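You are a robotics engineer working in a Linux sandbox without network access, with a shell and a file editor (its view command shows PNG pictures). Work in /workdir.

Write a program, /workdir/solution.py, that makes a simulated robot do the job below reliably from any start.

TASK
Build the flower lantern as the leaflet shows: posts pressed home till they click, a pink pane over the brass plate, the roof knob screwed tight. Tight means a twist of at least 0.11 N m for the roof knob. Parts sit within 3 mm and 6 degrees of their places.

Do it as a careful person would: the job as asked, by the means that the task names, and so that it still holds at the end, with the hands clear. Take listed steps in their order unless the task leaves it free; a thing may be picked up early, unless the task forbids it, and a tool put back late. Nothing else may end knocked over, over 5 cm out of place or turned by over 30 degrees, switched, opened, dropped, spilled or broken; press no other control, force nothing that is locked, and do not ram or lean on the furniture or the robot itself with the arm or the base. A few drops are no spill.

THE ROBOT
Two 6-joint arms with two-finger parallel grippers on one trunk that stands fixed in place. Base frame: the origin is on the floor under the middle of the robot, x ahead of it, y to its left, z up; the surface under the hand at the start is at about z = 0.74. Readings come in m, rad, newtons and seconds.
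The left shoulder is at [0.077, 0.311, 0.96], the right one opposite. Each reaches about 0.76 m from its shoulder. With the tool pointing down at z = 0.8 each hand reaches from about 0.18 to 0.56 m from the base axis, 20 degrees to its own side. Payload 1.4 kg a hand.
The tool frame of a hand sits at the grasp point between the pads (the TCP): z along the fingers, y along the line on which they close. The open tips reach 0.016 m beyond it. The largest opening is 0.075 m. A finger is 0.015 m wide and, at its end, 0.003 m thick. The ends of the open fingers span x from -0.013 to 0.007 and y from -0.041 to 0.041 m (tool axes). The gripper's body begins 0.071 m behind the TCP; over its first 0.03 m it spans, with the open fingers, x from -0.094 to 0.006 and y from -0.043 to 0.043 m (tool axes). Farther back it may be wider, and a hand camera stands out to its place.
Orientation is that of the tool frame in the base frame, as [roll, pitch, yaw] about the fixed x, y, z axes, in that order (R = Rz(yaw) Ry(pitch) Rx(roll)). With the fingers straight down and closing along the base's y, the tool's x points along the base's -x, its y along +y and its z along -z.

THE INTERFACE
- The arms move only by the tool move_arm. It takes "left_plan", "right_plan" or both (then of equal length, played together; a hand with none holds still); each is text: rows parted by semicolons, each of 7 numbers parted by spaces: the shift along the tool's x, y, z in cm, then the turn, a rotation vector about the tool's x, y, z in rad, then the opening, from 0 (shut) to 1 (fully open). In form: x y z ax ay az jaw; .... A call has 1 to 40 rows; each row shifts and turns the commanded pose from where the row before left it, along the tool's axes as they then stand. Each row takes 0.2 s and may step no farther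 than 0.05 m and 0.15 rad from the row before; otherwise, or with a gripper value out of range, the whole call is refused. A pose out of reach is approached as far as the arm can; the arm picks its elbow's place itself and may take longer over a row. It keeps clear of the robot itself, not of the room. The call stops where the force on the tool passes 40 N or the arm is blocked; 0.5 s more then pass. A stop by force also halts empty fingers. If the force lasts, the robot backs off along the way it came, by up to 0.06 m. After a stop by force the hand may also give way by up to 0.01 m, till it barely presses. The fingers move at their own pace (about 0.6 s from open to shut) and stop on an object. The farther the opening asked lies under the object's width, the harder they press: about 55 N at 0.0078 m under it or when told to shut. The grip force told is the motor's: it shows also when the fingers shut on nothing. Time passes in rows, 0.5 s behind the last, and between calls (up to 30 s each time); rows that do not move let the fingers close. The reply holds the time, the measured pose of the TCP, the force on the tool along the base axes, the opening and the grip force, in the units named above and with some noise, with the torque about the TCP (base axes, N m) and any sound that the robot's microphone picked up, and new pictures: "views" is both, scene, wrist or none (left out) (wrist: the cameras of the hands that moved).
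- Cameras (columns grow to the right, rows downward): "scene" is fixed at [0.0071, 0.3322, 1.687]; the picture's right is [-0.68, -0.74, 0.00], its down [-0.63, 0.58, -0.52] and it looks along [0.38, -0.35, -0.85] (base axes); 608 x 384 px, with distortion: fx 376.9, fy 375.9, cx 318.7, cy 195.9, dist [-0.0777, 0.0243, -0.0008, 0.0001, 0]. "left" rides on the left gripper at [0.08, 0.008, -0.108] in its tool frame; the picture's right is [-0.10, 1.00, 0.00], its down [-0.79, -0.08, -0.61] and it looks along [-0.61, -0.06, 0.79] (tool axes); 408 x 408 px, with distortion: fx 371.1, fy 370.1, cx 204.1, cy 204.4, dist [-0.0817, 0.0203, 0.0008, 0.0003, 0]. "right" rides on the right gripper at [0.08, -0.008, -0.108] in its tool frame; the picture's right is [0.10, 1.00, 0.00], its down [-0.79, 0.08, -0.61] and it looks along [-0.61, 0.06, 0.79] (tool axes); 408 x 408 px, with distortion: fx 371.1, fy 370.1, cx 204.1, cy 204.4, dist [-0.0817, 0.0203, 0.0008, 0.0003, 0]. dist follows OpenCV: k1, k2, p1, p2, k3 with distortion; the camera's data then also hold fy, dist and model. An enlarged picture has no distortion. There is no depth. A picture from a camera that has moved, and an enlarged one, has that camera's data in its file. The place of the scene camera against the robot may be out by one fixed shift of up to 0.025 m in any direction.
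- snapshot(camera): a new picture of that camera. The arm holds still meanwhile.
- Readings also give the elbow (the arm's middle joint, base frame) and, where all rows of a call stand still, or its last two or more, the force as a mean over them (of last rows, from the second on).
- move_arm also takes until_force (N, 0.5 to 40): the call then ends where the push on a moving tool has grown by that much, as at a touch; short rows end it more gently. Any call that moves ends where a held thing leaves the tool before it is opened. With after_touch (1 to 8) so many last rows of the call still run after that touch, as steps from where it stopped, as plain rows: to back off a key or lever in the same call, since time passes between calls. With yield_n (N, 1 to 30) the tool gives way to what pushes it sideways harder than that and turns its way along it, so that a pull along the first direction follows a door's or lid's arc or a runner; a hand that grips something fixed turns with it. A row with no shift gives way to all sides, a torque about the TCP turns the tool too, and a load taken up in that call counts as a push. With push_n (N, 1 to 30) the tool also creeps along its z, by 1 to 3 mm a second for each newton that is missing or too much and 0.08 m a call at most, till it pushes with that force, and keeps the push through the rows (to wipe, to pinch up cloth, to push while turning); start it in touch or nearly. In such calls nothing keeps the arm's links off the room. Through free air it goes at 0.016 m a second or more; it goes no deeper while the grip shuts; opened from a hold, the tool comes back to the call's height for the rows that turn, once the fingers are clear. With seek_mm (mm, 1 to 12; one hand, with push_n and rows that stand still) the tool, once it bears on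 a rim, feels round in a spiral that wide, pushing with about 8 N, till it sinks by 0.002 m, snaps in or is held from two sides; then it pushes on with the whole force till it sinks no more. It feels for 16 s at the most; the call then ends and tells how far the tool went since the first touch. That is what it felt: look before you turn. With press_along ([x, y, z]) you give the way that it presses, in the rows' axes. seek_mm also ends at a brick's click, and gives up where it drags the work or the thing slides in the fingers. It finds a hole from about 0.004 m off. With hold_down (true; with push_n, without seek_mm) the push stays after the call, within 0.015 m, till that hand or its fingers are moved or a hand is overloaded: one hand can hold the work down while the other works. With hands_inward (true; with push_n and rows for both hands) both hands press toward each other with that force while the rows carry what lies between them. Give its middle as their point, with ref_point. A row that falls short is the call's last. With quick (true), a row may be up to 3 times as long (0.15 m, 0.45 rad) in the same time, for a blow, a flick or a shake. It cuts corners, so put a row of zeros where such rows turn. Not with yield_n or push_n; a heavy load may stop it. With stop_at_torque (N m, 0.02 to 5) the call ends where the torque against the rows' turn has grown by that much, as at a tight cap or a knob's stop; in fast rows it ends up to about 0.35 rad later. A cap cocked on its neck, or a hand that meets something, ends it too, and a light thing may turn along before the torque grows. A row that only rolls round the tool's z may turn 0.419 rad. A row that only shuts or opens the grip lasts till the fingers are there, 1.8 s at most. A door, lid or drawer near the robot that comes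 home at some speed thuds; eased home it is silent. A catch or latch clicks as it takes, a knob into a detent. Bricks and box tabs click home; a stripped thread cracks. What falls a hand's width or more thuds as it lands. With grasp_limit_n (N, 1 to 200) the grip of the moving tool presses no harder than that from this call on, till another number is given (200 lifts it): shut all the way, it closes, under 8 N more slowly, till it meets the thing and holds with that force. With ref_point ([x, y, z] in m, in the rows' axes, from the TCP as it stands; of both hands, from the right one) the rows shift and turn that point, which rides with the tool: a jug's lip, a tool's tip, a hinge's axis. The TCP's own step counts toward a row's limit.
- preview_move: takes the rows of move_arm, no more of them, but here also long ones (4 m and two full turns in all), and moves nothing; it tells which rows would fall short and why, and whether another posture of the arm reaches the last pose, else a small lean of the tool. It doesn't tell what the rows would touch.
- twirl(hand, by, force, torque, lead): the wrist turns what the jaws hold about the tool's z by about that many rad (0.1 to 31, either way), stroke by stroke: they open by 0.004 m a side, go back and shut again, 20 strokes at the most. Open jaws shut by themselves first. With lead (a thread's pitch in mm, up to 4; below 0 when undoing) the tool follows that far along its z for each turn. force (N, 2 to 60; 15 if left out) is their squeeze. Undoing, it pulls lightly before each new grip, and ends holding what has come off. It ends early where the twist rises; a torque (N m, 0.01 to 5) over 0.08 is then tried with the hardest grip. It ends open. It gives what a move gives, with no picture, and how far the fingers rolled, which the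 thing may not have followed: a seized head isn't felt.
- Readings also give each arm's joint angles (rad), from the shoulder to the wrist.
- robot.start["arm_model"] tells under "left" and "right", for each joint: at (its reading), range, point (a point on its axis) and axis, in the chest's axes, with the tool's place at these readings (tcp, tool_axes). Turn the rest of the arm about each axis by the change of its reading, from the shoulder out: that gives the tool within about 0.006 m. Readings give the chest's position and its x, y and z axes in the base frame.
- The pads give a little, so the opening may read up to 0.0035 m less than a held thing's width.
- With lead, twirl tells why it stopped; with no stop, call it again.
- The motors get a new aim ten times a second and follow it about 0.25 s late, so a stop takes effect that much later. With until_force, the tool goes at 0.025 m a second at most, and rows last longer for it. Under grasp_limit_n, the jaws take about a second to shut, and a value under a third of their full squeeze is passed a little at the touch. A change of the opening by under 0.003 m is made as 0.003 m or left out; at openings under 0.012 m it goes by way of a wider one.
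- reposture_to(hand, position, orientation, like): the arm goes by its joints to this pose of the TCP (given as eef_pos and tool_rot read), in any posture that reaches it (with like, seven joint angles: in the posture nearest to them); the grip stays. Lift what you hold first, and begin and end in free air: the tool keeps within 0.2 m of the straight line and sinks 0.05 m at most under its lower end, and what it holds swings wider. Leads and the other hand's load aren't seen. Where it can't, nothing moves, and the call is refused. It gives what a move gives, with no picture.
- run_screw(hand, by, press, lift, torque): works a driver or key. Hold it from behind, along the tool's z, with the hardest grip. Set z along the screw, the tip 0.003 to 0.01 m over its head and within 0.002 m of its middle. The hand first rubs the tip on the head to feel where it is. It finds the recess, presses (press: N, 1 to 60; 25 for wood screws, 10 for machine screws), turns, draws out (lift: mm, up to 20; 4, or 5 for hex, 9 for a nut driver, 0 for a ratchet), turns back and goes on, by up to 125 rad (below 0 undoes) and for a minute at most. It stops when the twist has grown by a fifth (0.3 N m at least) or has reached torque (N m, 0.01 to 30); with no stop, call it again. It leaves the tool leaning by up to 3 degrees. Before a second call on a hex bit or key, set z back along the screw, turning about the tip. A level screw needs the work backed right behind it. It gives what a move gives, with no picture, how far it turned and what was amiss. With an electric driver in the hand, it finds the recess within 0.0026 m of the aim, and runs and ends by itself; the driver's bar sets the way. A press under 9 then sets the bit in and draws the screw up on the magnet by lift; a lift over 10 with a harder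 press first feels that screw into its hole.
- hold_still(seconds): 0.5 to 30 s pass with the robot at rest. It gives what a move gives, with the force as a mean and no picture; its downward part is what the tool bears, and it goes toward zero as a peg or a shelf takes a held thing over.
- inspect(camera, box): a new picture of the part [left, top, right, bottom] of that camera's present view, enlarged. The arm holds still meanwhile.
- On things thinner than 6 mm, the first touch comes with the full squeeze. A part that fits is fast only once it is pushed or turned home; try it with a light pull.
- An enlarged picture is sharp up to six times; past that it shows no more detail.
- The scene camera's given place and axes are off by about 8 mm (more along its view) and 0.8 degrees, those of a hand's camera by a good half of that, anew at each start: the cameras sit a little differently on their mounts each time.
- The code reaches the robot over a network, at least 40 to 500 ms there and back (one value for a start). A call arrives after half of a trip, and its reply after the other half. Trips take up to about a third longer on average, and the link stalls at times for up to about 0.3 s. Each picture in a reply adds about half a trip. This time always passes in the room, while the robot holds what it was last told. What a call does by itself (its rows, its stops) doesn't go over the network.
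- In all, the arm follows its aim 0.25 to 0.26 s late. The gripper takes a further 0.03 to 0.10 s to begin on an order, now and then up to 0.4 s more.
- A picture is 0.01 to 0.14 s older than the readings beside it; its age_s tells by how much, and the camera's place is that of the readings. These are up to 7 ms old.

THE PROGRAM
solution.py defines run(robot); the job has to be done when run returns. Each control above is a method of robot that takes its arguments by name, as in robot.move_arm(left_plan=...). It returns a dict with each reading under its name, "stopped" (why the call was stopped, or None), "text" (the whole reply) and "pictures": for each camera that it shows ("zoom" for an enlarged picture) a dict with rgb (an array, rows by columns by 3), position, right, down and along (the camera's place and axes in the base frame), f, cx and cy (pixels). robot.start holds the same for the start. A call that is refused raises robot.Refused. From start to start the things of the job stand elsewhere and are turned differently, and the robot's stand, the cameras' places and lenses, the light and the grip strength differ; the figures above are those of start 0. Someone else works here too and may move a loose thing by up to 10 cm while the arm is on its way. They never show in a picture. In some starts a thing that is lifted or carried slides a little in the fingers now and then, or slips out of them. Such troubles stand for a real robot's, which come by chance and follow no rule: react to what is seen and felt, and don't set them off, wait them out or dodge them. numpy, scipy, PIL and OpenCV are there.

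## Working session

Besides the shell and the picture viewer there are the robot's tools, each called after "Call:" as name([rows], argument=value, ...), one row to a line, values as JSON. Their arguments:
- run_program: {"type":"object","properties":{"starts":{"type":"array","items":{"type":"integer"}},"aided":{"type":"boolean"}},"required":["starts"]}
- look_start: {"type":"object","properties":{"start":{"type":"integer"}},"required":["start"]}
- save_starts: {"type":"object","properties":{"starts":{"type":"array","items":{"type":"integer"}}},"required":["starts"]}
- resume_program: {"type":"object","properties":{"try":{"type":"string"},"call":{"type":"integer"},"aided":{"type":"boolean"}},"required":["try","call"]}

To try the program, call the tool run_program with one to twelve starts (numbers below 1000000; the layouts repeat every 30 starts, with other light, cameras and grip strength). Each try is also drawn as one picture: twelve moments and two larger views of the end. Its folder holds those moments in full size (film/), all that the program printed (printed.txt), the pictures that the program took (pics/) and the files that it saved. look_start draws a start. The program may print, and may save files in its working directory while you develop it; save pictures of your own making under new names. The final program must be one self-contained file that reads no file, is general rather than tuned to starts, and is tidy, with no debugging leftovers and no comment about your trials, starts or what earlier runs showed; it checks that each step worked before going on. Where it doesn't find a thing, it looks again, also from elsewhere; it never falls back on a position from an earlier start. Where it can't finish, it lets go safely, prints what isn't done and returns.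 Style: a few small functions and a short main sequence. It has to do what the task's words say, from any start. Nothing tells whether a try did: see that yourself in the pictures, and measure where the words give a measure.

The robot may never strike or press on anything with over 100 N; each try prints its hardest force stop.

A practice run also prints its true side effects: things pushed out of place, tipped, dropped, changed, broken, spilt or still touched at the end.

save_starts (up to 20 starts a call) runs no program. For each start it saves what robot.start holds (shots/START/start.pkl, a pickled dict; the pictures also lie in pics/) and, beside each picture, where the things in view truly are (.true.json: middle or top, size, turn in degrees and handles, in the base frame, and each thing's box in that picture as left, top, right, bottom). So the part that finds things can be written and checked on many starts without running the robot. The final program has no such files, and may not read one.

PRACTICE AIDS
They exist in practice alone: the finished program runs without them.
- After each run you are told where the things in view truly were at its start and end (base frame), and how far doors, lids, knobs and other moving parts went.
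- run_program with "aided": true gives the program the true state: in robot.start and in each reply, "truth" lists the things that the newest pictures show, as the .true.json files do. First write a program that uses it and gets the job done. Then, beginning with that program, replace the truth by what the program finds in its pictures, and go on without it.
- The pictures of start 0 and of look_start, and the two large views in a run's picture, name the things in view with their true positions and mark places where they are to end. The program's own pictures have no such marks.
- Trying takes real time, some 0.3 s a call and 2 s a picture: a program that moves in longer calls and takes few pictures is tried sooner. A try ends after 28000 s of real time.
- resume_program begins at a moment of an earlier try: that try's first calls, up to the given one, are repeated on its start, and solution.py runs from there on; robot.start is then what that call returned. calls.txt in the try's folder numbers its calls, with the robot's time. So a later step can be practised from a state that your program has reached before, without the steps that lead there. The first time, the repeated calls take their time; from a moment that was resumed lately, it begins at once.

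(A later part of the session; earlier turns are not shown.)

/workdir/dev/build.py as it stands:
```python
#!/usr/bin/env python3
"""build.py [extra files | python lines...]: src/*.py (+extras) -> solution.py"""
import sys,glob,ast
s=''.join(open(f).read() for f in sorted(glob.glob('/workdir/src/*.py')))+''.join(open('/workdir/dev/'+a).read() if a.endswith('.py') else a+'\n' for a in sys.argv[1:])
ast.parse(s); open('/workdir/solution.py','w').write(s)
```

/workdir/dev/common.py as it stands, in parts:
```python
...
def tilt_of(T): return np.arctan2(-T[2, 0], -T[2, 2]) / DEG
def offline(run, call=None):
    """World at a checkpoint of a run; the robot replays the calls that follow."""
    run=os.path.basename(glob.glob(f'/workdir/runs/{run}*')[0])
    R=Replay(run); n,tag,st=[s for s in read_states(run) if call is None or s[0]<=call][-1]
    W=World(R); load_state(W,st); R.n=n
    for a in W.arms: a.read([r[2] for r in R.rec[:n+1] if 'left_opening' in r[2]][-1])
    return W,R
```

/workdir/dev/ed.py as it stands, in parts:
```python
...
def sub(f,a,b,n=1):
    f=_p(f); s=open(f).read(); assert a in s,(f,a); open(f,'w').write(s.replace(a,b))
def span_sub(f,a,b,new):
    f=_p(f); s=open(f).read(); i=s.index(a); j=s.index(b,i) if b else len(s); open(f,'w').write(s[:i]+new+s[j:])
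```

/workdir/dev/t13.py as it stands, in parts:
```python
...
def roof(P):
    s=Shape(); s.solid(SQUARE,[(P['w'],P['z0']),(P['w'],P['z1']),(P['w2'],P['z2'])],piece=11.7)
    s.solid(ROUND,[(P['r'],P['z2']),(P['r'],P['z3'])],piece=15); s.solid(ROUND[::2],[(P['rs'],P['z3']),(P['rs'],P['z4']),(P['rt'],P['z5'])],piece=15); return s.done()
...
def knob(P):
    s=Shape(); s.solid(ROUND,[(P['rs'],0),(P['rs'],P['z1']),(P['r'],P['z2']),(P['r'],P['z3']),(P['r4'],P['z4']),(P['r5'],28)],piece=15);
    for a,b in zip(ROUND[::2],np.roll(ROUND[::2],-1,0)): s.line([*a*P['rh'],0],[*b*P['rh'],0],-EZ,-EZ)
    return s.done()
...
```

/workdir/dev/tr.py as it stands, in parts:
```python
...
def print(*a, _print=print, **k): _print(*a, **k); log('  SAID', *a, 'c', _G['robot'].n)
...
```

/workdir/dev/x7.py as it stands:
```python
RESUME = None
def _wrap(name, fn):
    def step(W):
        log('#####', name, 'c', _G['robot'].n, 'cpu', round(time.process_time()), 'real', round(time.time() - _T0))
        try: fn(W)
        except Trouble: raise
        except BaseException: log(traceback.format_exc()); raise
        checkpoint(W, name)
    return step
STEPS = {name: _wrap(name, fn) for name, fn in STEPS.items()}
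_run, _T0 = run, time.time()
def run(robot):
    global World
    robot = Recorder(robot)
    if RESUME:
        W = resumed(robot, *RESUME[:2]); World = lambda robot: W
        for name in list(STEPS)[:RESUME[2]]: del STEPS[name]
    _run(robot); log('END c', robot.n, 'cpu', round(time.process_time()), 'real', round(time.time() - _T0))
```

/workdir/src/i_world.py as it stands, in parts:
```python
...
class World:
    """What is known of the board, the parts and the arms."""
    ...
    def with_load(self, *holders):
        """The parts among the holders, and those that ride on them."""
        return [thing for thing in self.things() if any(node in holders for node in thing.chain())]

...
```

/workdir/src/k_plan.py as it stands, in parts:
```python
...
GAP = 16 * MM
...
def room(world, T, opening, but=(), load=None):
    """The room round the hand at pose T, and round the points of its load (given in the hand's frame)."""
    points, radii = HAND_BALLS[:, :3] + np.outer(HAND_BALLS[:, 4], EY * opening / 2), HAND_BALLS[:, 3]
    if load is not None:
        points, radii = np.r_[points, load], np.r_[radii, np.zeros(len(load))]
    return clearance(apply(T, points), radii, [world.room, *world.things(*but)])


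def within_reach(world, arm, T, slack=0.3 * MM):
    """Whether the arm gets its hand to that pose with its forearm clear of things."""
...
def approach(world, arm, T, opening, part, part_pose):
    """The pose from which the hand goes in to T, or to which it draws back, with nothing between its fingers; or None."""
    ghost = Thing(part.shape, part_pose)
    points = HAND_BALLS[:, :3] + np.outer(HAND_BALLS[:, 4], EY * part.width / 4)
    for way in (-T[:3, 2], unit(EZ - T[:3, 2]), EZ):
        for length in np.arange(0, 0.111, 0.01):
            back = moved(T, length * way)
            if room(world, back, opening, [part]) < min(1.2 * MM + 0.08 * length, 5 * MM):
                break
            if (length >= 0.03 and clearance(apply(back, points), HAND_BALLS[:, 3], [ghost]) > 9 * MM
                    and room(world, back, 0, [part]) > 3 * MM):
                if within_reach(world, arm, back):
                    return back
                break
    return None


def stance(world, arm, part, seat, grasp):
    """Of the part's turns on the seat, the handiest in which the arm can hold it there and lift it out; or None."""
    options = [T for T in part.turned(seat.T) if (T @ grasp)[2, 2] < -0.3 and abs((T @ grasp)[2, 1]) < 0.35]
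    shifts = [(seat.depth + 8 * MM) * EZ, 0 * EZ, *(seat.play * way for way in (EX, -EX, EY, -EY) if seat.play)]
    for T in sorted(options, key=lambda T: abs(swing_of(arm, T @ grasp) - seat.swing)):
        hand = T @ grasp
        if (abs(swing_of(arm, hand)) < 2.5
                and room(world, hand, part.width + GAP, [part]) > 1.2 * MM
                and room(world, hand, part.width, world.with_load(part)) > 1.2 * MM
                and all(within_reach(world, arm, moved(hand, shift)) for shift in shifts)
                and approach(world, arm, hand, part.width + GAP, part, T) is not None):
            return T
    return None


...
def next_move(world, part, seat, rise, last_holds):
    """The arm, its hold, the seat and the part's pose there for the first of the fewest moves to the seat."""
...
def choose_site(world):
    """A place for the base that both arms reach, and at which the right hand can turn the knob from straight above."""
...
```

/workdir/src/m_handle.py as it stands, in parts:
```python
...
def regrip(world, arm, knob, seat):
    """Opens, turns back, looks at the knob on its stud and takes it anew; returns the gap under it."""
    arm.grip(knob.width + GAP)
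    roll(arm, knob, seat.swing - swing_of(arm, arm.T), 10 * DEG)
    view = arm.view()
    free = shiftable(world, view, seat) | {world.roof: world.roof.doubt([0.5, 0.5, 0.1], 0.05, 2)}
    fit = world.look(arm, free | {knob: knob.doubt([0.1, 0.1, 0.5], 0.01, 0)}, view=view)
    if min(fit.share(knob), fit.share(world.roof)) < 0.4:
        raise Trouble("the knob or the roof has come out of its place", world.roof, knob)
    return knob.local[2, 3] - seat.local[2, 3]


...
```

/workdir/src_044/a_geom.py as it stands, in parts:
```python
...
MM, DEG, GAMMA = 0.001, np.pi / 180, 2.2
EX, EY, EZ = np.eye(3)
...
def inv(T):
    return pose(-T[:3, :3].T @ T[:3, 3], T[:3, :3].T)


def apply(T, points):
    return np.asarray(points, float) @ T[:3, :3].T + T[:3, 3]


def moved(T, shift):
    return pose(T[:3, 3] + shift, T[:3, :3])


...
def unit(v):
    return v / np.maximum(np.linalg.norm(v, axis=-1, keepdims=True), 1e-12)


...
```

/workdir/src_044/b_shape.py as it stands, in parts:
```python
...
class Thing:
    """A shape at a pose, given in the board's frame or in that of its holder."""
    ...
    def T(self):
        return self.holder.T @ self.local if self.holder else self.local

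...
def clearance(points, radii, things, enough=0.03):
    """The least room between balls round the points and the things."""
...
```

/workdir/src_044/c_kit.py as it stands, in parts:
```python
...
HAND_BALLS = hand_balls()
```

```bash
cd /workdir/dev && python3 - <<'E'
from ed import *
span_sub('k_plan.py','    ghost = Thing(part.shape, part_pose)','def stance(','''    taken = world.with_load(part)
    ghosts = [Thing(thing.shape, part_pose @ inv(part.T) @ thing.T) for thing in taken]
    points = HAND_BALLS[:, :3] + np.outer(HAND_BALLS[:, 4], EY * part.width / 4)
    for way in (-T[:3, 2], unit(EZ - T[:3, 2]), EZ):
        for length in np.arange(0, 0.111, 0.01):
            back = moved(T, length * way)
            if room(world, back, opening, taken) < min(1.2 * MM + 0.08 * length, 5 * MM):
                break
            if (length >= 0.03 and clearance(apply(back, points), HAND_BALLS[:, 3], ghosts) > 9 * MM
                    and room(world, back, 0, taken) > 3 * MM):
                if within_reach(world, arm, back):
                    return back
                break
    return None


''')
sub('k_plan.py','''                and room(world, hand, part.width + GAP, [part]) > 1.2 * MM
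                and room(world, hand, part.width, world.with_load(part)) > 1.2 * MM
''','''                and all(room(world, hand, part.width + gap, world.with_load(part)) > 1.2 * MM for gap in (GAP, 0))
''')
sub('m_handle.py','''"the knob or the roof has come out of its place", world.roof, knob)''','''"the knob or the roof has come out of its place", world.base, world.roof, knob)''')
E
python3 - <<'E'
from common import *
W,R=offline('047_start90',764)
o=next_move(W,W.roof,W.roof.seat,.02,W.roof.holds); print(o[0].side,tilt_of(o[1]))
for run,c in (('044_start78',174),('044_start64',122),('044_start90',107)):
    W,R=offline(run,c); seat=choose_site(W)
    o=next_move(W,W.base,seat,.012,W.base.holds); b=approach(W,o[0],W.base.T@o[1],.072,W.base,W.base.T); print(o[0].side,tilt_of(o[1]),b[:3,3]/MM)
E
sed -n 1,200p ../src/b_shape.py | grep -n -A22 "^def clearance"; cat all.sh t18.py | head -60
```

```text
right 9.999999999999995
right 9.999999999999993 [-13.89   0.49 111.2 ]
right 20.000000000000007 [-23.37  -0.14  99.03]
right 10.0 [-87.78  -1.85 111.33]
122:def clearance(points, radii, things, enough=0.03):
123-    """The least room between balls round the points and the things."""
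124-    room, middle = enough, points.mean(0)
125-    extent = (np.linalg.norm(points - middle, axis=1) + radii).max()
126-    for thing in things:
127-        if math.dist(middle, thing.T[:3, 3]) < extent + thing.shape.radius + room:
128-            room = min(room, (gaps(points, thing) - radii).min())
129-    return room
export OMP_NUM_THREADS=1; (timeout 575 python3 $1 $(seq 0 2 28) > /tmp/a.txt 2>&1 &  timeout 575 python3 $1 $(seq 1 2 29) > /tmp/b.txt 2>&1; wait); cat /tmp/a.txt /tmp/b.txt | sed 's/post://g; s/pane://g'
from fake import *
import traceback
_nm=common.next_move
def nm(W,p,seat,*a):
    o=_nm(W,p,seat,*a); print(f' {p.name[:4]}:{o[0].side[0]}{tilt_of(o[3]@o[1]):.0f}'+('' if o[2] is seat else '*'),end='',flush=True); return o
common.next_move=nm
for s in map(int,sys.argv[1:]):
    W,R=fake_world(s); t=time.time(); print(s,end='')
    if s==10: W.knob.local=W.knob.local@pose([0,0,.028],turn(np.pi*EX))
    if s==19: W.candle.local=W.candle.local@pose([0,0,.018],turn(np.pi/2*EY))@pose([0,0,-.025])
    try:
        for f in list(STEPS.values())[1:]: f(W)
        for a in W.arms: stand_clear(W,a)
    except Trouble as e: print(' !!',e,end='')
    print(' |',f1(W.base.T[:2,3]/MM),R.n,R.rows,f'{R.short:.3f} {time.time()-t:.0f}s',flush=True)
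```

```bash
cd /workdir/dev && sh all.sh t18.py | cut -c1-170
```

```text
0 cup:l30 cand:r10Traceback (most recent call last):
  File "/workdir/dev/t18.py", line 12, in <module>
    for f in list(STEPS.values())[1:]: f(W)
                                       ~^^^
  File "/workdir/src/n_job.py", line 16, in fit_cup_and_candle
    put_in(world, world.candle, Seat(upright(0, 0, 4 * MM), world.cup, 16))
    ~~~~~~^^^^^^^^^^^^^^^^^^^^^^^^^^^^^^^^^^^^^^^^^^^^^^^^^^^^^^^^^^^^^^^^^
  File "/workdir/src/m_handle.py", line 279, in put_in
    set_down(world, carry(world, part, seat, rise), seat)
    ~~~~~~~~^^^^^^^^^^^^^^^^^^^^^^^^^^^^^^^^^^^^^^^^^^^^^
  File "/workdir/src/m_handle.py", line 214, in set_down
    release(world, arm, seat)
    ~~~~~~~^^^^^^^^^^^^^^^^^^
  File "/workdir/src/m_handle.py", line 175, in release
    if other not in (world.base, part) and world.lacks(view, other):
                                           ~~~~~~~~~~~^^^^^^^^^^^^^
  File "/workdir/src/i_world.py", line 90, in lacks
    fit = Fit({part: part.doubt(0.5, 0.5, 0.5)}, self.things()).refine([view], [part], (4, 2.5))
  File "/workdir/src/d_vision.py", line 148, in refine
    found = [Edges(view, thing, others, min(radius, 3) if thing in anchors else radius)
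             ~~~~~^^^^^^^^^^^^^^^^^^^^^^^^^^^^^^^^^^^^^^^^^^^^^^^^^^^^^^^^^^^^^^^^^^^^^
  File "/workdir/src/d_vision.py", line 88, in __init__
    a, b = (view.project(apply(thing.T, shape.middle[index] + s * shape.half[index])) for s in (-1, 1))
    ^^^^
  File "/workdir/src/d_vision.py", line 88, in <genexpr>
    a, b = (view.project(apply(thing.T, shape.middle[index] + s * shape.half[index])) for s in (-1, 1))
            ^^^^^^^^^^^^
AttributeError: 'NoView' object has no attribute 'project'
1 cup:r50 cand:r10Traceback (most recent call last):
  File "/workdir/dev/t18.py", line 12, in <module>
    for f in list(STEPS.values())[1:]: f(W)
                                       ~^^^
  File "/workdir/src/n_job.py", line 16, in fit_cup_and_candle
    put_in(world, world.candle, Seat(upright(0, 0, 4 * MM), world.cup, 16))
    ~~~~~~^^^^^^^^^^^^^^^^^^^^^^^^^^^^^^^^^^^^^^^^^^^^^^^^^^^^^^^^^^^^^^^^^
  File "/workdir/src/m_handle.py", line 279, in put_in
    set_down(world, carry(world, part, seat, rise), seat)
    ~~~~~~~~^^^^^^^^^^^^^^^^^^^^^^^^^^^^^^^^^^^^^^^^^^^^^
  File "/workdir/src/m_handle.py", line 214, in set_down
    release(world, arm, seat)
    ~~~~~~~^^^^^^^^^^^^^^^^^^
  File "/workdir/src/m_handle.py", line 175, in release
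    if other not in (world.base, part) and world.lacks(view, other):
                                           ~~~~~~~~~~~^^^^^^^^^^^^^
  File "/workdir/src/i_world.py", line 90, in lacks
    fit = Fit({part: part.doubt(0.5, 0.5, 0.5)}, self.things()).refine([view], [part], (4, 2.5))
  File "/workdir/src/d_vision.py", line 148, in refine
    found = [Edges(view, thing, others, min(radius, 3) if thing in anchors else radius)
             ~~~~~^^^^^^^^^^^^^^^^^^^^^^^^^^^^^^^^^^^^^^^^^^^^^^^^^^^^^^^^^^^^^^^^^^^^^
  File "/workdir/src/d_vision.py", line 88, in __init__
    a, b = (view.project(apply(thing.T, shape.middle[index] + s * shape.half[index])) for s in (-1, 1))
    ^^^^
  File "/workdir/src/d_vision.py", line 88, in <genexpr>
    a, b = (view.project(apply(thing.T, shape.middle[index] + s * shape.half[index])) for s in (-1, 1))
            ^^^^^^^^^^^^
AttributeError: 'NoView' object has no attribute 'project'
```

```bash
cd /workdir/dev && echo "World.lacks=lambda *a: False" >> fake.py && sh all.sh t18.py | cut -c1-170
```

```text
0 cup:l30 cand:r10 base:r10 r40 l20 l30 l10 r10 r10 r10 r10 knob:r30 fram:l20 roof:r10 knob:r30* knob:r-0 | -125.0,-34.3 292 2121 0.000 35s
2 cup:l10 cand:l10 roof:l40 knob:r10 base:l20 l40 l20 l30 l20 r20 r10 r10 r10 fram:l20 roof:l30 knob:l30* knob:r-0 | -125.0,-234.3 301 2212 0.000 21s
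4 cup:l20 cand:l20 roof:r20 knob:r10 base:r20 l40 l20 l30 l10 r10 r10 r10 r10 fram:l20 roof:r20 knob:r-0 | -125.0,-134.3 293 2176 0.000 19s
6 cup:l10 cand:l10 knob:l10 base:l10 l20 l10 l10 l10 r10 r10 r10 r10 fram:l10 roof:r10 knob:r-0 | -125.0,-113.9 281 2075 0.000 15s
8 cup:r10 cand:l40 base:r10 l40 l20 l30 l10 r10 r10 r10 r10 fram:l20 roof:r10 knob:r-0 | -125.0,-84.3 272 2063 0.000 17s
10 cup:r10 cand:l30 base:r10 knob:r40* knob:r50* knob:l-40* knob:r30 l20 l10 l10 l10 r10 r10 r10 r10 fram:l10 roof:r10 knob:r-0 | -125.0,36.1 311 2365 0.000 56s
12 cup:r10 cand:r10 knob:r10 base:r10 r40 l20 l30 l10 r10 r10 r10 r10 fram:l20 roof:r10 knob:r-0 | -125.0,-34.3 281 2058 0.000 16s
14 cup:l10 cand:l20 knob:r-0 base:r10 l20 l10 l10 l10 r10 r10 r10 r10 fram:l10 roof:r10 knob:l30* knob:r-0 | -125.0,-63.9 294 2220 0.000 22s
16 cup:r10 cand:l30 knob:r-0 base:r10 l40 l20 l30 l10 r10 r10 r10 r10 fram:l20 roof:r10 knob:r-0 | -125.0,-84.3 283 2124 0.000 22s
18 cup:r40 cand:r10 base:r10 r30 l30 l30 l20 r10 r10 r10 r20 fram:r-0 roof:r10 knob:r-0 | -125.0,65.7 268 2008 0.000 15s
20 cup:l10 cand:l10 roof:r40 base:l20 l40 l20 l30 l10 r20 r10 r10 r10 fram:l20 roof:l30 knob:r-0 | -125.0,-184.3 282 2139 0.000 18s
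22 cup:r10 cand:l30 knob:r30 base:r10 r40 l20 l30 l10 r10 r10 r10 r10 fram:l20 roof:r10 knob:r-0 | -125.0,-34.3 283 2108 0.000 16s
24 cup:r10 cand:r10 knob:r10 base:r10 r40 l20 l30 l10 r10 r10 r10 r10 fram:l20 roof:r10 knob:r-0 | -125.0,-34.3 281 2045 0.000 15s
26 cup:r20 cand:l20 roof:r10 base:r20 l40 l20 l30 l10 r10 r10 r10 r10 fram:l20 roof:r10 knob:r-0 | -125.0,-134.3 283 2100 0.000 17s
28 cup:l-10 cand:l10 knob:l10 base:l10 l20 l10 l10 l10 r10 r10 r10 r10 fram:l10 roof:r10 knob:l30* knob:r-0 | -125.0,-163.9 292 2150 0.000 17s
1 cup:r50 cand:r10 knob:l10 base:r10 r40 l20 l30 l10 r10 r10 r10 r10 fram:r10 roof:r10 knob:l-0* knob:r-0 | -125.0,-34.3 291 2154 0.000 18s
3 cup:r10 cand:r20 knob:r10 base:r10 l40 l20 l30 l10 r10 r10 r10 r10 fram:l20 roof:r10 knob:r-0 | -125.0,-84.3 281 2076 0.000 21s
5 cup:r20 cand:r10 base:r10 l40 l20 l30 l10 r10 r10 r10 r10 knob:r30 fram:l20 roof:r10 knob:l30* knob:r-0 | -125.0,-84.3 291 2157 0.000 35s
7 cup:r10 cand:r10 base:r10 l20 l10 l10 l10 r10 r10 r10 r10 fram:l10 roof:r10 knob:r-0 | -125.0,-13.9 271 2036 0.000 14s
9 cup:r10 cand:l20 knob:r10 base:r10 l20 l10 l10 l10 r10 r10 r10 r10 fram:l10 roof:r10 knob:r-0 | -125.0,-13.9 285 2138 0.000 15s
11 cup:l10 cand:l10 knob:l10 base:l10 l20 l10 l10 l10 r10 r10 r10 r10 fram:l10 roof:r10 knob:l30* knob:r-0 | -125.0,-113.9 292 2126 0.000 18s
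13 cup:r10 cand:r10 knob:r10 base:r10 r40 l20 l30 l10 r10 r10 r10 r10 fram:l20 roof:r10 knob:r-0 | -125.0,-34.3 281 2067 0.000 16s
15 cup:l20 cand:l20 roof:r20 knob:r10 base:r20 l40 l20 l30 l10 r10 r10 r10 r10 fram:l20 roof:r20 knob:r-0 | -125.0,-134.3 293 2163 0.000 19s
17 cup:l-10 cand:r10 knob:l10 base:r10 l20 l10 l10 l10 r10 r10 r10 r10 fram:l10 roof:r10 knob:l30* knob:r-0 | -125.0,-13.9 296 2250 0.000 19s
19 cup:r-0 cand:l-50* cand:r10 knob:r10 base:r10 r40 l20 l30 l10 r10 r10 r10 r10 fram:l20 roof:r10 knob:r30* knob:r-0 | -125.0,-34.3 303 2220 0.014 22s
21 cup:r10 cand:r10 knob:r10 base:r10 r40 l20 l30 l10 r10 r10 r10 r10 fram:l20 roof:r10 knob:r30* knob:r-0 | -125.0,-34.3 290 2091 0.000 22s
23 cup:r20 cand:l30 base:r10 r40 l20 l30 l10 r10 r10 r10 r10 fram:l20 roof:r10 knob:r-0 | -125.0,-34.3 273 2061 0.000 16s
25 cup:r10 cand:r10 knob:r10 base:r10 r30 l30 l30 l20 r10 r10 r10 r20 fram:r20 roof:r10 knob:r-0 | -125.0,65.7 279 2060 0.000 16s
27 cup:r40 cand:r20 knob:r10 base:r10 l20 l10 l10 l10 r10 r10 r10 r10 fram:l10 roof:r10 knob:r-0 | -125.0,36.1 282 2128 0.000 16s
29 cup:r-0 cand:r10 knob:r10 base:r10 r40 l20 l30 l10 r10 r10 r10 r10 fram:l20 roof:r10 knob:l30* knob:r-0 | -125.0,-34.3 290 2135 0.014 17s
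```

```bash
cd /workdir/dev && rm -rf ../src_048 && cp -r ../src ../src_048 && ./build.py dbg.py tr.py x7.py
df -h /workdir | tail -1; du -sh ../runs
```

```text
/dev/vda        252G  7.0G   75G   9% /
5.4G	../runs
```

Call:
run_program(starts=[75,76,80,81,83,84,86,89,78,90,70,79], aided=true)

```text
start 75: the program ran to its end; ended at 1103 s after 705 calls; force stops 0; side effects: none; picture: runs/048_start75/film.png
truly, at the start (base frame, m): candle cup middle [0.395, 0.221, 0.758], turned -142.0 degrees; battery candle middle [0.302, 0.133, 0.778], turned -131.0 degrees; flower pane middle [0.536, -0.152, 0.797], turned 0.0 degrees; flower pane middle [0.536, -0.212, 0.797], turned 0.0 degrees; flower pane middle [0.536, -0.332, 0.797], turned 0.0 degrees; flower pane middle [0.536, -0.272, 0.797], turned 0.0 degrees; top frame middle [0.378, 0.371, 0.753], turned 110.0 degrees; lantern roof middle [0.335, -0.255, 0.783], turned -96.0 degrees; lantern post middle [0.553, 0.33, 0.807], turned -90.0 degrees; lantern post middle [0.553, 0.27, 0.807], turned -90.0 degrees; lantern post middle [0.553, 0.21, 0.807], turned -90.0 degrees; lantern post middle [0.553, 0.15, 0.807], turned -90.0 degrees; roof knob middle [0.362, -0.133, 0.762], turned 16.0 degrees; lantern base middle [0.493, 0.0, 0.763], turned -90.0 degrees; work board middle [0.448, 0.0, 0.753], turned -90.0 degrees
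truly, at the end (base frame, m): flower pane middle [0.368, -0.083, 0.821], turned 0.0 degrees; flower pane middle [0.368, -0.173, 0.821], turned 1.0 degrees; flower pane middle [0.323, -0.128, 0.821], turned 90.0 degrees; top frame middle [0.368, -0.128, 0.878], turned 89.0 degrees; lantern roof middle [0.368, -0.128, 0.911], turned -92.0 degrees; lantern post middle [0.323, -0.083, 0.821], turned -180.0 degrees; lantern post middle [0.323, -0.173, 0.821], turned 180.0 degrees; lantern post middle [0.413, -0.083, 0.821], turned -180.0 degrees; lantern post middle [0.413, -0.173, 0.821], turned 179.0 degrees; roof knob middle [0.368, -0.128, 0.952], turned 120.0 degrees; lantern base middle [0.368, -0.128, 0.763], turned -90.0 degrees
The lantern is built.

start 76: the program ran to its end; ended at 1372 s after 661 calls; force stops 0; side effects: none; picture: runs/048_start76/film.png
truly, at the start (base frame, m): candle cup middle [0.328, -0.101, 0.758], turned -80.0 degrees; battery candle middle [0.503, 0.157, 0.778], turned -13.0 degrees; flower pane middle [0.536, -0.202, 0.797], turned 0.0 degrees; flower pane middle [0.536, -0.262, 0.797], turned 0.0 degrees; flower pane middle [0.536, -0.382, 0.797], turned 0.0 degrees; flower pane middle [0.536, -0.322, 0.797], turned 0.0 degrees; top frame middle [0.438, 0.278, 0.753], turned -166.0 degrees; lantern roof middle [0.383, -0.394, 0.783], turned -126.0 degrees; lantern post middle [0.553, 0.28, 0.807], turned -90.0 degrees; lantern post middle [0.553, 0.22, 0.807], turned -90.0 degrees; lantern post middle [0.553, 0.16, 0.807], turned -90.0 degrees; lantern post middle [0.553, 0.1, 0.807], turned -90.0 degrees; roof knob middle [0.443, -0.2, 0.762], turned 139.0 degrees; work board middle [0.448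, -0.05, 0.753], turned -90.0 degrees; lantern base middle [0.493, -0.05, 0.763], turned -90.0 degrees
truly, at the end (base frame, m): candle cup middle [0.345, -0.191, 0.782], turned -108.0 degrees; battery candle middle [0.345, -0.19, 0.806], turned -68.0 degrees; flower pane middle [0.488, -0.078, 0.75], turned -2.0 degrees; flower pane middle [0.536, -0.262, 0.797], turned 0.0 degrees; flower pane middle [0.536, -0.382, 0.797], turned 0.0 degrees; flower pane middle [0.536, -0.322, 0.797], turned 0.0 degrees; lantern roof middle [0.383, -0.394, 0.783], turned -126.0 degrees; lantern post middle [0.329, -0.13, 0.821], turned 150.0 degrees; lantern post middle [0.283, -0.208, 0.821], turned 149.0 degrees; lantern post middle [0.406, -0.176, 0.821], turned 150.0 degrees; lantern post middle [0.361, -0.253, 0.821], turned 149.0 degrees; roof knob middle [0.368, 0.009, 0.762], turned 65.0 degrees; lantern base middle [0.345, -0.192, 0.763], turned -121.0 degrees
Trying again, as the candle is not where it was.
Trying again, as the pane jammed on its way down.
Trying again, as the pane jammed on its way down.
Trying again, as the pane jammed on its way down.
Stopped, as the pane jammed on its way down. Not done: panes, frame and roof, knob.

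start 80: the program ran to its end; ended at 1112 s after 672 calls; force stops 0; side effects: none; picture: runs/048_start80/film.png
truly, at the start (base frame, m): candle cup middle [0.422, 0.226, 0.758], turned -113.0 degrees; battery candle middle [0.337, 0.123, 0.778], turned -166.0 degrees; flower pane middle [0.536, -0.102, 0.797], turned 0.0 degrees; flower pane middle [0.536, -0.162, 0.797], turned 0.0 degrees; flower pane middle [0.536, -0.282, 0.797], turned 0.0 degrees; flower pane middle [0.536, -0.222, 0.797], turned 0.0 degrees; top frame middle [0.445, 0.408, 0.753], turned -59.0 degrees; lantern roof middle [0.348, -0.218, 0.783], turned 36.0 degrees; lantern post middle [0.553, 0.38, 0.807], turned -90.0 degrees; lantern post middle [0.553, 0.32, 0.807], turned -90.0 degrees; lantern post middle [0.553, 0.26, 0.807], turned -90.0 degrees; lantern post middle [0.553, 0.2, 0.807], turned -90.0 degrees; roof knob middle [0.283, 0.139, 0.754], turned -18.0 degrees; work board middle [0.448, 0.05, 0.753], turned -90.0 degrees; lantern base middle [0.493, 0.05, 0.763], turned -90.0 degrees
truly, at the end (base frame, m): flower pane middle [0.368, -0.101, 0.821], turned -2.0 degrees; flower pane middle [0.367, -0.19, 0.821], turned -2.0 degrees; top frame middle [0.367, -0.146, 0.878], turned -92.0 degrees; lantern roof middle [0.368, -0.146, 0.911], turned 86.0 degrees; lantern post middle [0.323, -0.099, 0.821], turned 179.0 degrees; lantern post middle [0.321, -0.189, 0.821], turned 178.0 degrees; lantern post middle [0.413, -0.102, 0.821], turned 178.0 degrees; lantern post middle [0.411, -0.192, 0.821], turned 178.0 degrees; roof knob middle [0.368, -0.146, 0.952], turned -53.0 degrees; lantern base middle [0.367, -0.146, 0.763], turned -91.0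 degrees
Trying again, as the candle is not where it was.
The lantern is built.

start 81: the program ran to its end; ended at 1146 s after 718 calls; force stops 0; side effects: none; picture: runs/048_start81/film.png
truly, at the start (base frame, m): candle cup middle [0.367, -0.002, 0.758], turned -114.0 degrees; battery candle middle [0.381, -0.214, 0.778], turned -108.0 degrees; flower pane middle [0.536, -0.252, 0.797], turned 0.0 degrees; flower pane middle [0.536, -0.312, 0.797], turned 0.0 degrees; flower pane middle [0.536, -0.432, 0.797], turned 0.0 degrees; flower pane middle [0.536, -0.372, 0.797], turned 0.0 degrees; top frame middle [0.441, 0.175, 0.753], turned 22.0 degrees; lantern roof middle [0.347, -0.406, 0.783], turned -21.0 degrees; lantern post middle [0.553, 0.23, 0.807], turned -90.0 degrees; lantern post middle [0.553, 0.17, 0.807], turned -90.0 degrees; lantern post middle [0.553, 0.11, 0.807], turned -90.0 degrees; lantern post middle [0.553, 0.05, 0.807], turned -90.0 degrees; roof knob middle [0.365, -0.071, 0.762], turned 54.0 degrees; lantern base middle [0.493, -0.1, 0.763], turned -90.0 degrees; work board middle [0.448, -0.1, 0.753], turned -90.0 degrees
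truly, at the end (base frame, m): flower pane middle [0.412, -0.145, 0.821], turned 90.0 degrees; flower pane middle [0.368, -0.099, 0.821], turned 0.0 degrees; flower pane middle [0.367, -0.189, 0.821], turned 0.0 degrees; flower pane middle [0.322, -0.144, 0.821], turned 90.0 degrees; top frame middle [0.367, -0.144, 0.878], turned -1.0 degrees; lantern roof middle [0.367, -0.144, 0.911], turned -3.0 degrees; lantern post middle [0.323, -0.099, 0.821], turned -179.0 degrees; lantern post middle [0.322, -0.189, 0.821], turned -179.0 degrees; lantern post middle [0.412, -0.189, 0.821], turned 180.0 degrees; roof knob middle [0.367, -0.144, 0.952], turned -54.0 degrees; lantern base middle [0.367, -0.144, 0.763], turned -90.0 degrees; work board middle [0.448, -0.1, 0.753], turned -90.0 degrees
The lantern is built.

start 83: the program ran to its end; ended at 769 s after 531 calls; force stops 0; side effects: none; picture: runs/048_start83/film.png
truly, at the start (base frame, m): candle cup middle [0.399, 0.12, 0.758], turned -45.0 degrees; battery candle middle [0.464, 0.259, 0.778], turned -24.0 degrees; flower pane middle [0.536, -0.252, 0.797], turned 0.0 degrees; flower pane middle [0.536, -0.312, 0.797], turned 0.0 degrees; flower pane middle [0.536, -0.432, 0.797], turned 0.0 degrees; flower pane middle [0.536, -0.372, 0.797], turned 0.0 degrees; top frame middle [0.327, 0.248, 0.753], turned 6.0 degrees; lantern roof middle [0.327, -0.411, 0.783], turned -171.0 degrees; lantern post middle [0.553, 0.17, 0.807], turned -90.0 degrees; lantern post middle [0.553, 0.11, 0.807], turned -90.0 degrees; lantern post middle [0.553, 0.05, 0.807], turned -90.0 degrees; roof knob middle [0.312, -0.294, 0.762], turned 111.0 degrees
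truly, at the end (base frame, m): flower pane middle [0.368, -0.12, 0.821], turned 1.0 degrees; flower pane middle [0.368, -0.209, 0.821], turned 0.0 degrees; flower pane middle [0.323, -0.165, 0.821], turned 90.0 degrees; top frame middle [0.369, -0.164, 0.878], turned 1.0 degrees; lantern roof middle [0.369, -0.165, 0.911], turned -180.0 degrees; lantern post middle [0.323, -0.12, 0.821], turned -180.0 degrees; lantern post middle [0.324, -0.21, 0.821], turned -179.0 degrees; lantern post middle [0.414, -0.209, 0.821], turned -90.0 degrees; roof knob middle [0.343, -0.068, 0.762], turned 169.0 degrees; lantern base middle [0.369, -0.165, 0.763], turned -90.0 degrees; work board middle [0.448, -0.1, 0.753], turned -90.0 degrees
Trying again, as the knob is not where it was.
Trying again, as no arm can bring the knob to its place.
Trying again, as no arm can bring the knob to its place.
Trying again, as no arm can bring the knob to its place.
Stopped, as no arm can bring the knob to its place. Not done: knob.

start 84: the program ran to its end; ended at 868 s after 578 calls; force stops 0; side effects: none; picture: runs/048_start84/film.png
truly, at the start (base frame, m): candle cup middle [0.317, 0.021, 0.758], turned 144.0 degrees; battery candle middle [0.347, -0.22, 0.778], turned 32.0 degrees; flower pane middle [0.536, -0.252, 0.797], turned 0.0 degrees; flower pane middle [0.536, -0.312, 0.797], turned 0.0 degrees; flower pane middle [0.536, -0.432, 0.797], turned 0.0 degrees; flower pane middle [0.536, -0.372, 0.797], turned 0.0 degrees; top frame middle [0.414, 0.214, 0.753], turned -51.0 degrees; lantern roof middle [0.349, -0.464, 0.783], turned 158.0 degrees; lantern post middle [0.553, 0.23, 0.807], turned -90.0 degrees; lantern post middle [0.553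, 0.17, 0.807], turned -90.0 degrees; lantern post middle [0.553, 0.11, 0.807], turned -90.0 degrees; lantern post middle [0.553, 0.05, 0.807], turned -90.0 degrees; roof knob middle [0.349, -0.282, 0.762], turned 176.0 degrees
truly, at the end (base frame, m): candle cup middle [0.369, -0.154, 0.782], turned 131.0 degrees; battery candle middle [0.369, -0.154, 0.806], turned 47.0 degrees; flower pane middle [0.413, -0.154, 0.821], turned 91.0 degrees; flower pane middle [0.368, -0.109, 0.821], turned 1.0 degrees; flower pane middle [0.536, -0.432, 0.797], turned 0.0 degrees; flower pane middle [0.304, -0.272, 0.797], turned -1.0 degrees; top frame middle [0.414, 0.214, 0.753], turned -51.0 degrees; lantern roof middle [0.349, -0.464, 0.783], turned 158.0 degrees; lantern post middle [0.323, -0.109, 0.821], turned -180.0 degrees; lantern post middle [0.324, -0.199, 0.821], turned -180.0 degrees; lantern post middle [0.413, -0.108, 0.821], turned -180.0 degrees; lantern post middle [0.414, -0.198, 0.821], turned -179.0 degrees; roof knob middle [0.368, -0.33, 0.762], turned 176.0 degrees; lantern base middle [0.368, -0.154, 0.763], turned -89.0 degrees; work board middle [0.448, -0.1, 0.753], turned -90.0 degrees
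Trying again, as the pane jammed on its way down.
Trying again, as the pane jammed on its way down.
Trying again, as the pane jammed on its way down.
Stopped, as the pane jammed on its way down. Not done: panes, frame and roof, knob.

start 86: the program ran to its end; ended at 1531 s after 784 calls; force stops 0; side effects: none; picture: runs/048_start86/film.png
truly, at the start (base frame, m): battery candle middle [0.406, 0.14, 0.778], turned -32.0 degrees; flower pane middle [0.536, -0.151, 0.797], turned 0.0 degrees; flower pane middle [0.536, -0.211, 0.797], turned 0.0 degrees; flower pane middle [0.536, -0.331, 0.797], turned 0.0 degrees; flower pane middle [0.536, -0.271, 0.797], turned 0.0 degrees; top frame middle [0.383, 0.359, 0.753], turned -124.0 degrees; lantern roof middle [0.377, -0.247, 0.783], turned 35.0 degrees; lantern post middle [0.553, 0.33, 0.807], turned -90.0 degrees; lantern post middle [0.553, 0.27, 0.807], turned -90.0 degrees; lantern post middle [0.553, 0.21, 0.807], turned -90.0 degrees; lantern post middle [0.553, 0.15, 0.807], turned -90.0 degrees; roof knob middle [0.319, 0.095, 0.762], turned 104.0 degrees; lantern base middle [0.493, 0.0, 0.763], turned -90.0 degrees; work board middle [0.448, 0.0, 0.753], turned -90.0 degrees
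truly, at the end (base frame, m): flower pane middle [0.414, -0.107, 0.821], turned 89.0 degrees; flower pane middle [0.369, -0.151, 0.821], turned -1.0 degrees; flower pane middle [0.324, -0.105, 0.821], turned 89.0 degrees; top frame middle [0.369, -0.107, 0.878], turned 178.0 degrees; lantern roof middle [0.369, -0.107, 0.911], turned -3.0 degrees; lantern post middle [0.325, -0.06, 0.821], turned 179.0 degrees; lantern post middle [0.323, -0.15, 0.821], turned 179.0 degrees; lantern post middle [0.413, -0.152, 0.821], turned 179.0 degrees; roof knob middle [0.369, -0.107, 0.952], turned 176.0 degrees; lantern base middle [0.369, -0.106, 0.763], turned -91.0 degrees
Trying again, as the cup is not where it was.
The lantern is built.

start 89: the program ran to its end; ended at 2573 s after 789 calls; force stops 0; side effects: none; picture: runs/048_start89/film.png
truly, at the start (base frame, m): candle cup middle [0.44, 0.042, 0.758], turned 7.0 degrees; battery candle middle [0.312, -0.208, 0.778], turned -152.0 degrees; flower pane middle [0.536, -0.252, 0.797], turned 0.0 degrees; flower pane middle [0.536, -0.312, 0.797], turned 0.0 degrees; flower pane middle [0.536, -0.432, 0.797], turned 0.0 degrees; flower pane middle [0.536, -0.372, 0.797], turned 0.0 degrees; top frame middle [0.407, 0.247, 0.753], turned -148.0 degrees; lantern roof middle [0.353, -0.387, 0.783], turned -57.0 degrees; lantern post middle [0.553, 0.23, 0.807], turned -90.0 degrees; lantern post middle [0.553, 0.17, 0.807], turned -90.0 degrees; lantern post middle [0.553, 0.11, 0.807], turned -90.0 degrees; lantern post middle [0.553, 0.05, 0.807], turned -90.0 degrees; roof knob middle [0.382, -0.026, 0.762], turned -179.0 degrees; lantern base middle [0.493, -0.1, 0.763], turned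 -90.0 degrees; work board middle [0.448, -0.1, 0.753], turned -90.0 degrees; lantern leaflet middle [0.72, -0.043, 0.873], turned -91.0 degrees
truly, at the end (base frame, m): candle cup middle [0.309, -0.174, 0.782], turned -8.0 degrees; battery candle middle [0.31, -0.174, 0.806], turned -140.0 degrees; flower pane middle [0.474, -0.298, 0.797], turned -1.0 degrees; flower pane middle [0.472, -0.358, 0.797], turned -1.0 degrees; flower pane middle [0.471, -0.48, 0.797], turned -1.0 degrees; flower pane middle [0.471, -0.42, 0.797], turned -1.0 degrees; top frame middle [0.355, 0.202, 0.753], turned -149.0 degrees; lantern roof middle [0.288, -0.431, 0.783], turned -58.0 degrees; lantern post middle [0.418, -0.084, 0.827], turned -179.0 degrees; lantern post middle [0.499, 0.122, 0.807], turned -91.0 degrees; lantern post middle [0.419, -0.034, 0.758], turned 179.0 degrees; lantern post middle [0.353, -0.219, 0.821], turned -91.0 degrees; roof knob middle [0.31, -0.014, 0.762], turned 180.0 degrees; lantern base middle [0.309, -0.173, 0.763], turned -91.0 degrees; work board middle [0.389, -0.146, 0.753], turned -91.0 degrees
Trying again, as the post does not sit in its place.
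Trying again, as the post does not sit in its place.
Trying again, as the base is not where it was.
Trying again, as the post has come out of its place.
Trying again, as no arm can bring the post to its place.
Trying again, as no arm can bring the post to its place.
Trying again, as no arm can bring the post to its place.
Stopped, as no arm can bring the post to its place. Not done: posts, panes, frame and roof, knob.

start 78: the program ran to its end; ended at 1169 s after 404 calls; force stops 0; side effects: none; picture: runs/048_start78/film.png
truly, at the start (base frame, m): candle cup middle [0.607, -0.212, 0.756], turned -153.0 degrees; battery candle middle [0.386, -0.211, 0.778], turned -77.0 degrees; flower pane middle [0.536, -0.352, 0.797], turned 0.0 degrees; flower pane middle [0.536, -0.412, 0.797], turned 0.0 degrees; flower pane middle [0.536, -0.532, 0.797], turned 0.0 degrees; flower pane middle [0.536, -0.472, 0.797], turned 0.0 degrees; top frame middle [0.381, 0.159, 0.753], turned -99.0 degrees; lantern roof middle [0.387, -0.528, 0.783], turned -91.0 degrees; lantern post middle [0.553, 0.13, 0.807], turned -90.0 degrees; lantern post middle [0.553, 0.07, 0.807], turned -90.0 degrees; lantern post middle [0.553, 0.01, 0.807], turned -90.0 degrees; lantern post middle [0.553, -0.05, 0.807], turned -90.0 degrees; roof knob middle [0.367, -0.368, 0.762], turned 61.0 degrees
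truly, at the end (base frame, m): candle cup middle [0.37, -0.119, 0.782], turned -152.0 degrees; battery candle middle [0.37, -0.12, 0.806], turned -77.0 degrees; flower pane middle [0.536, -0.352, 0.797], turned 0.0 degrees; flower pane middle [0.536, -0.412, 0.797], turned 0.0 degrees; flower pane middle [0.536, -0.532, 0.797], turned 0.0 degrees; flower pane middle [0.536, -0.472, 0.797], turned 0.0 degrees; top frame middle [0.381, 0.159, 0.753], turned -99.0 degrees; lantern roof middle [0.387, -0.528, 0.783], turned -91.0 degrees; lantern post middle [0.553, 0.13, 0.807], turned -90.0 degrees; lantern post middle [0.553, 0.07, 0.807], turned -90.0 degrees; lantern post middle [0.415, -0.11, 0.809], turned 180.0 degrees; lantern post middle [0.415, -0.164, 0.821], turned -89.0 degrees; roof knob middle [0.367, -0.368, 0.762], turned 61.0 degrees; work board middle [0.448, -0.2, 0.753], turned -90.0 degrees; lantern base middle [0.37, -0.119, 0.763], turned -90.0 degrees
Trying again, as the post is not where it was put.
Trying again, as no arm can bring the post to its place.
Trying again, as no arm can bring the post to its place.
Trying again, as no arm can bring the post to its place.
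Stopped, as no arm can bring the post to its place. Not done: posts, panes, frame and roof, knob.

start 90: the program ran to its end; ended at 1124 s after 671 calls; force stops 0; side effects: none; picture: runs/048_start90/film.png
truly, at the start (base frame, m): candle cup middle [0.41, 0.149, 0.758], turned -1.0 degrees; battery candle middle [0.332, -0.229, 0.778], turned -48.0 degrees; flower pane middle [0.536, -0.252, 0.797], turned 0.0 degrees; flower pane middle [0.536, -0.312, 0.797], turned 0.0 degrees; flower pane middle [0.536, -0.432, 0.797], turned 0.0 degrees; flower pane middle [0.536, -0.372, 0.797], turned 0.0 degrees; top frame middle [0.419, 0.28, 0.753], turned 48.0 degrees; lantern roof middle [0.338, -0.39, 0.783], turned -120.0 degrees; lantern post middle [0.553, 0.23, 0.807], turned -90.0 degrees; lantern post middle [0.553, 0.17, 0.807], turned -90.0 degrees; lantern post middle [0.553, 0.11, 0.807], turned -90.0 degrees; lantern post middle [0.553, 0.05, 0.807], turned -90.0 degrees; roof knob middle [0.627, -0.238, 0.754], turned -126.0 degrees; lantern base middle [0.493, -0.1, 0.763], turned -90.0 degrees; work board middle [0.448, -0.1, 0.753], turned -90.0 degrees
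truly, at the end (base frame, m): battery candle middle [0.37, -0.116, 0.806], turned -35.0 degrees; flower pane middle [0.415, -0.116, 0.821], turned 89.0 degrees; flower pane middle [0.369, -0.161, 0.821], turned -1.0 degrees; flower pane middle [0.325, -0.115, 0.821], turned 90.0 degrees; top frame middle [0.37, -0.116, 0.878], turned 89.0 degrees; lantern roof middle [0.37, -0.116, 0.911], turned -92.0 degrees; lantern post middle [0.325, -0.071, 0.821], turned 179.0 degrees; lantern post middle [0.324, -0.161, 0.821], turned 180.0 degrees; lantern post middle [0.415, -0.071, 0.821], turned 179.0 degrees; lantern post middle [0.414, -0.161, 0.821], turned -90.0 degrees; roof knob middle [0.37, -0.116, 0.952], turned -24.0 degrees; lantern base middle [0.369, -0.116, 0.763], turned -90.0 degrees; work board middle [0.448, -0.1, 0.753], turned -90.0 degrees
The lantern is built.

start 70: the program ran to its end; ended at 1265 s after 718 calls; force stops 0; side effects: none; picture: runs/048_start70/film.png
truly, at the start (base frame, m): candle cup middle [0.288, -0.077, 0.758], turned -70.0 degrees; battery candle middle [0.418, 0.143, 0.778], turned 136.0 degrees; flower pane middle [0.486, -0.252, 0.797], turned 0.0 degrees; flower pane middle [0.486, -0.312, 0.797], turned 0.0 degrees; flower pane middle [0.486, -0.432, 0.797], turned 0.0 degrees; flower pane middle [0.486, -0.372, 0.797], turned 0.0 degrees; top frame middle [0.304, 0.139, 0.753], turned 91.0 degrees; lantern roof middle [0.323, -0.273, 0.783], turned 143.0 degrees; lantern post middle [0.503, 0.23, 0.807], turned -90.0 degrees; lantern post middle [0.503, 0.17, 0.807], turned -90.0 degrees; lantern post middle [0.503, 0.11, 0.807], turned -90.0 degrees; lantern post middle [0.503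, 0.05, 0.807], turned -90.0 degrees; roof knob middle [0.593, -0.188, 0.754], turned 170.0 degrees; work board middle [0.398, -0.1, 0.753], turned -90.0 degrees; lantern base middle [0.443, -0.1, 0.763], turned -90.0 degrees
truly, at the end (base frame, m): battery candle middle [0.32, -0.077, 0.806], turned 122.0 degrees; flower pane middle [0.364, -0.074, 0.821], turned 91.0 degrees; flower pane middle [0.32, -0.121, 0.821], turned 1.0 degrees; flower pane middle [0.275, -0.076, 0.821], turned 91.0 degrees; top frame middle [0.32, -0.076, 0.878], turned 90.0 degrees; lantern roof middle [0.32, -0.076, 0.911], turned 179.0 degrees; lantern post middle [0.274, -0.031, 0.821], turned -179.0 degrees; lantern post middle [0.275, -0.121, 0.821], turned -179.0 degrees; lantern post middle [0.364, -0.03, 0.821], turned -179.0 degrees; lantern post middle [0.365, -0.12, 0.821], turned -179.0 degrees; roof knob middle [0.32, -0.076, 0.952], turned 9.0 degrees; work board middle [0.398, -0.1, 0.753], turned -90.0 degrees; lantern base middle [0.319, -0.075, 0.763], turned -89.0 degrees
The lantern is built.

start 79: the program ran to its end; ended at 1188 s after 688 calls; force stops 0; side effects: none; picture: runs/048_start79/film.png
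truly, at the start (base frame, m): candle cup middle [0.465, 0.02, 0.758], turned 1.0 degrees; battery candle middle [0.513, 0.324, 0.758], turned -179.0 degrees; flower pane middle [0.536, -0.252, 0.797], turned 0.0 degrees; flower pane middle [0.536, -0.312, 0.797], turned 0.0 degrees; flower pane middle [0.536, -0.432, 0.797], turned 0.0 degrees; flower pane middle [0.536, -0.372, 0.797], turned 0.0 degrees; top frame middle [0.37, 0.263, 0.753], turned 176.0 degrees; lantern roof middle [0.372, -0.416, 0.783], turned -167.0 degrees; lantern post middle [0.553, 0.23, 0.807], turned -90.0 degrees; lantern post middle [0.553, 0.17, 0.807], turned -90.0 degrees; lantern post middle [0.553, 0.11, 0.807], turned -90.0 degrees; lantern post middle [0.553, 0.05, 0.807], turned -90.0 degrees; roof knob middle [0.363, -0.062, 0.762], turned 83.0 degrees; work board middle [0.448, -0.1, 0.753], turned -90.0 degrees; lantern base middle [0.493, -0.1, 0.763], turned -90.0 degrees; lantern leaflet middle [0.716, -0.14, 0.873], turned -92.0 degrees
truly, at the end (base frame, m): flower pane middle [0.413, -0.123, 0.821], turned 88.0 degrees; flower pane middle [0.367, -0.168, 0.821], turned -1.0 degrees; flower pane middle [0.323, -0.121, 0.821], turned 89.0 degrees; top frame middle [0.368, -0.123, 0.878], turned 178.0 degrees; lantern roof middle [0.368, -0.123, 0.911], turned 177.0 degrees; lantern post middle [0.323, -0.077, 0.821], turned 179.0 degrees; lantern post middle [0.322, -0.167, 0.821], turned 179.0 degrees; lantern post middle [0.412, -0.169, 0.821], turned -91.0 degrees; roof knob middle [0.368, -0.123, 0.952], turned -175.0 degrees; lantern base middle [0.368, -0.123, 0.763], turned -91.0 degrees; work board middle [0.448, -0.1, 0.753], turned -90.0 degrees
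Trying again, as the candle has come out of its place.
Trying again, as the left arm found no free way.
The lantern is built.
```

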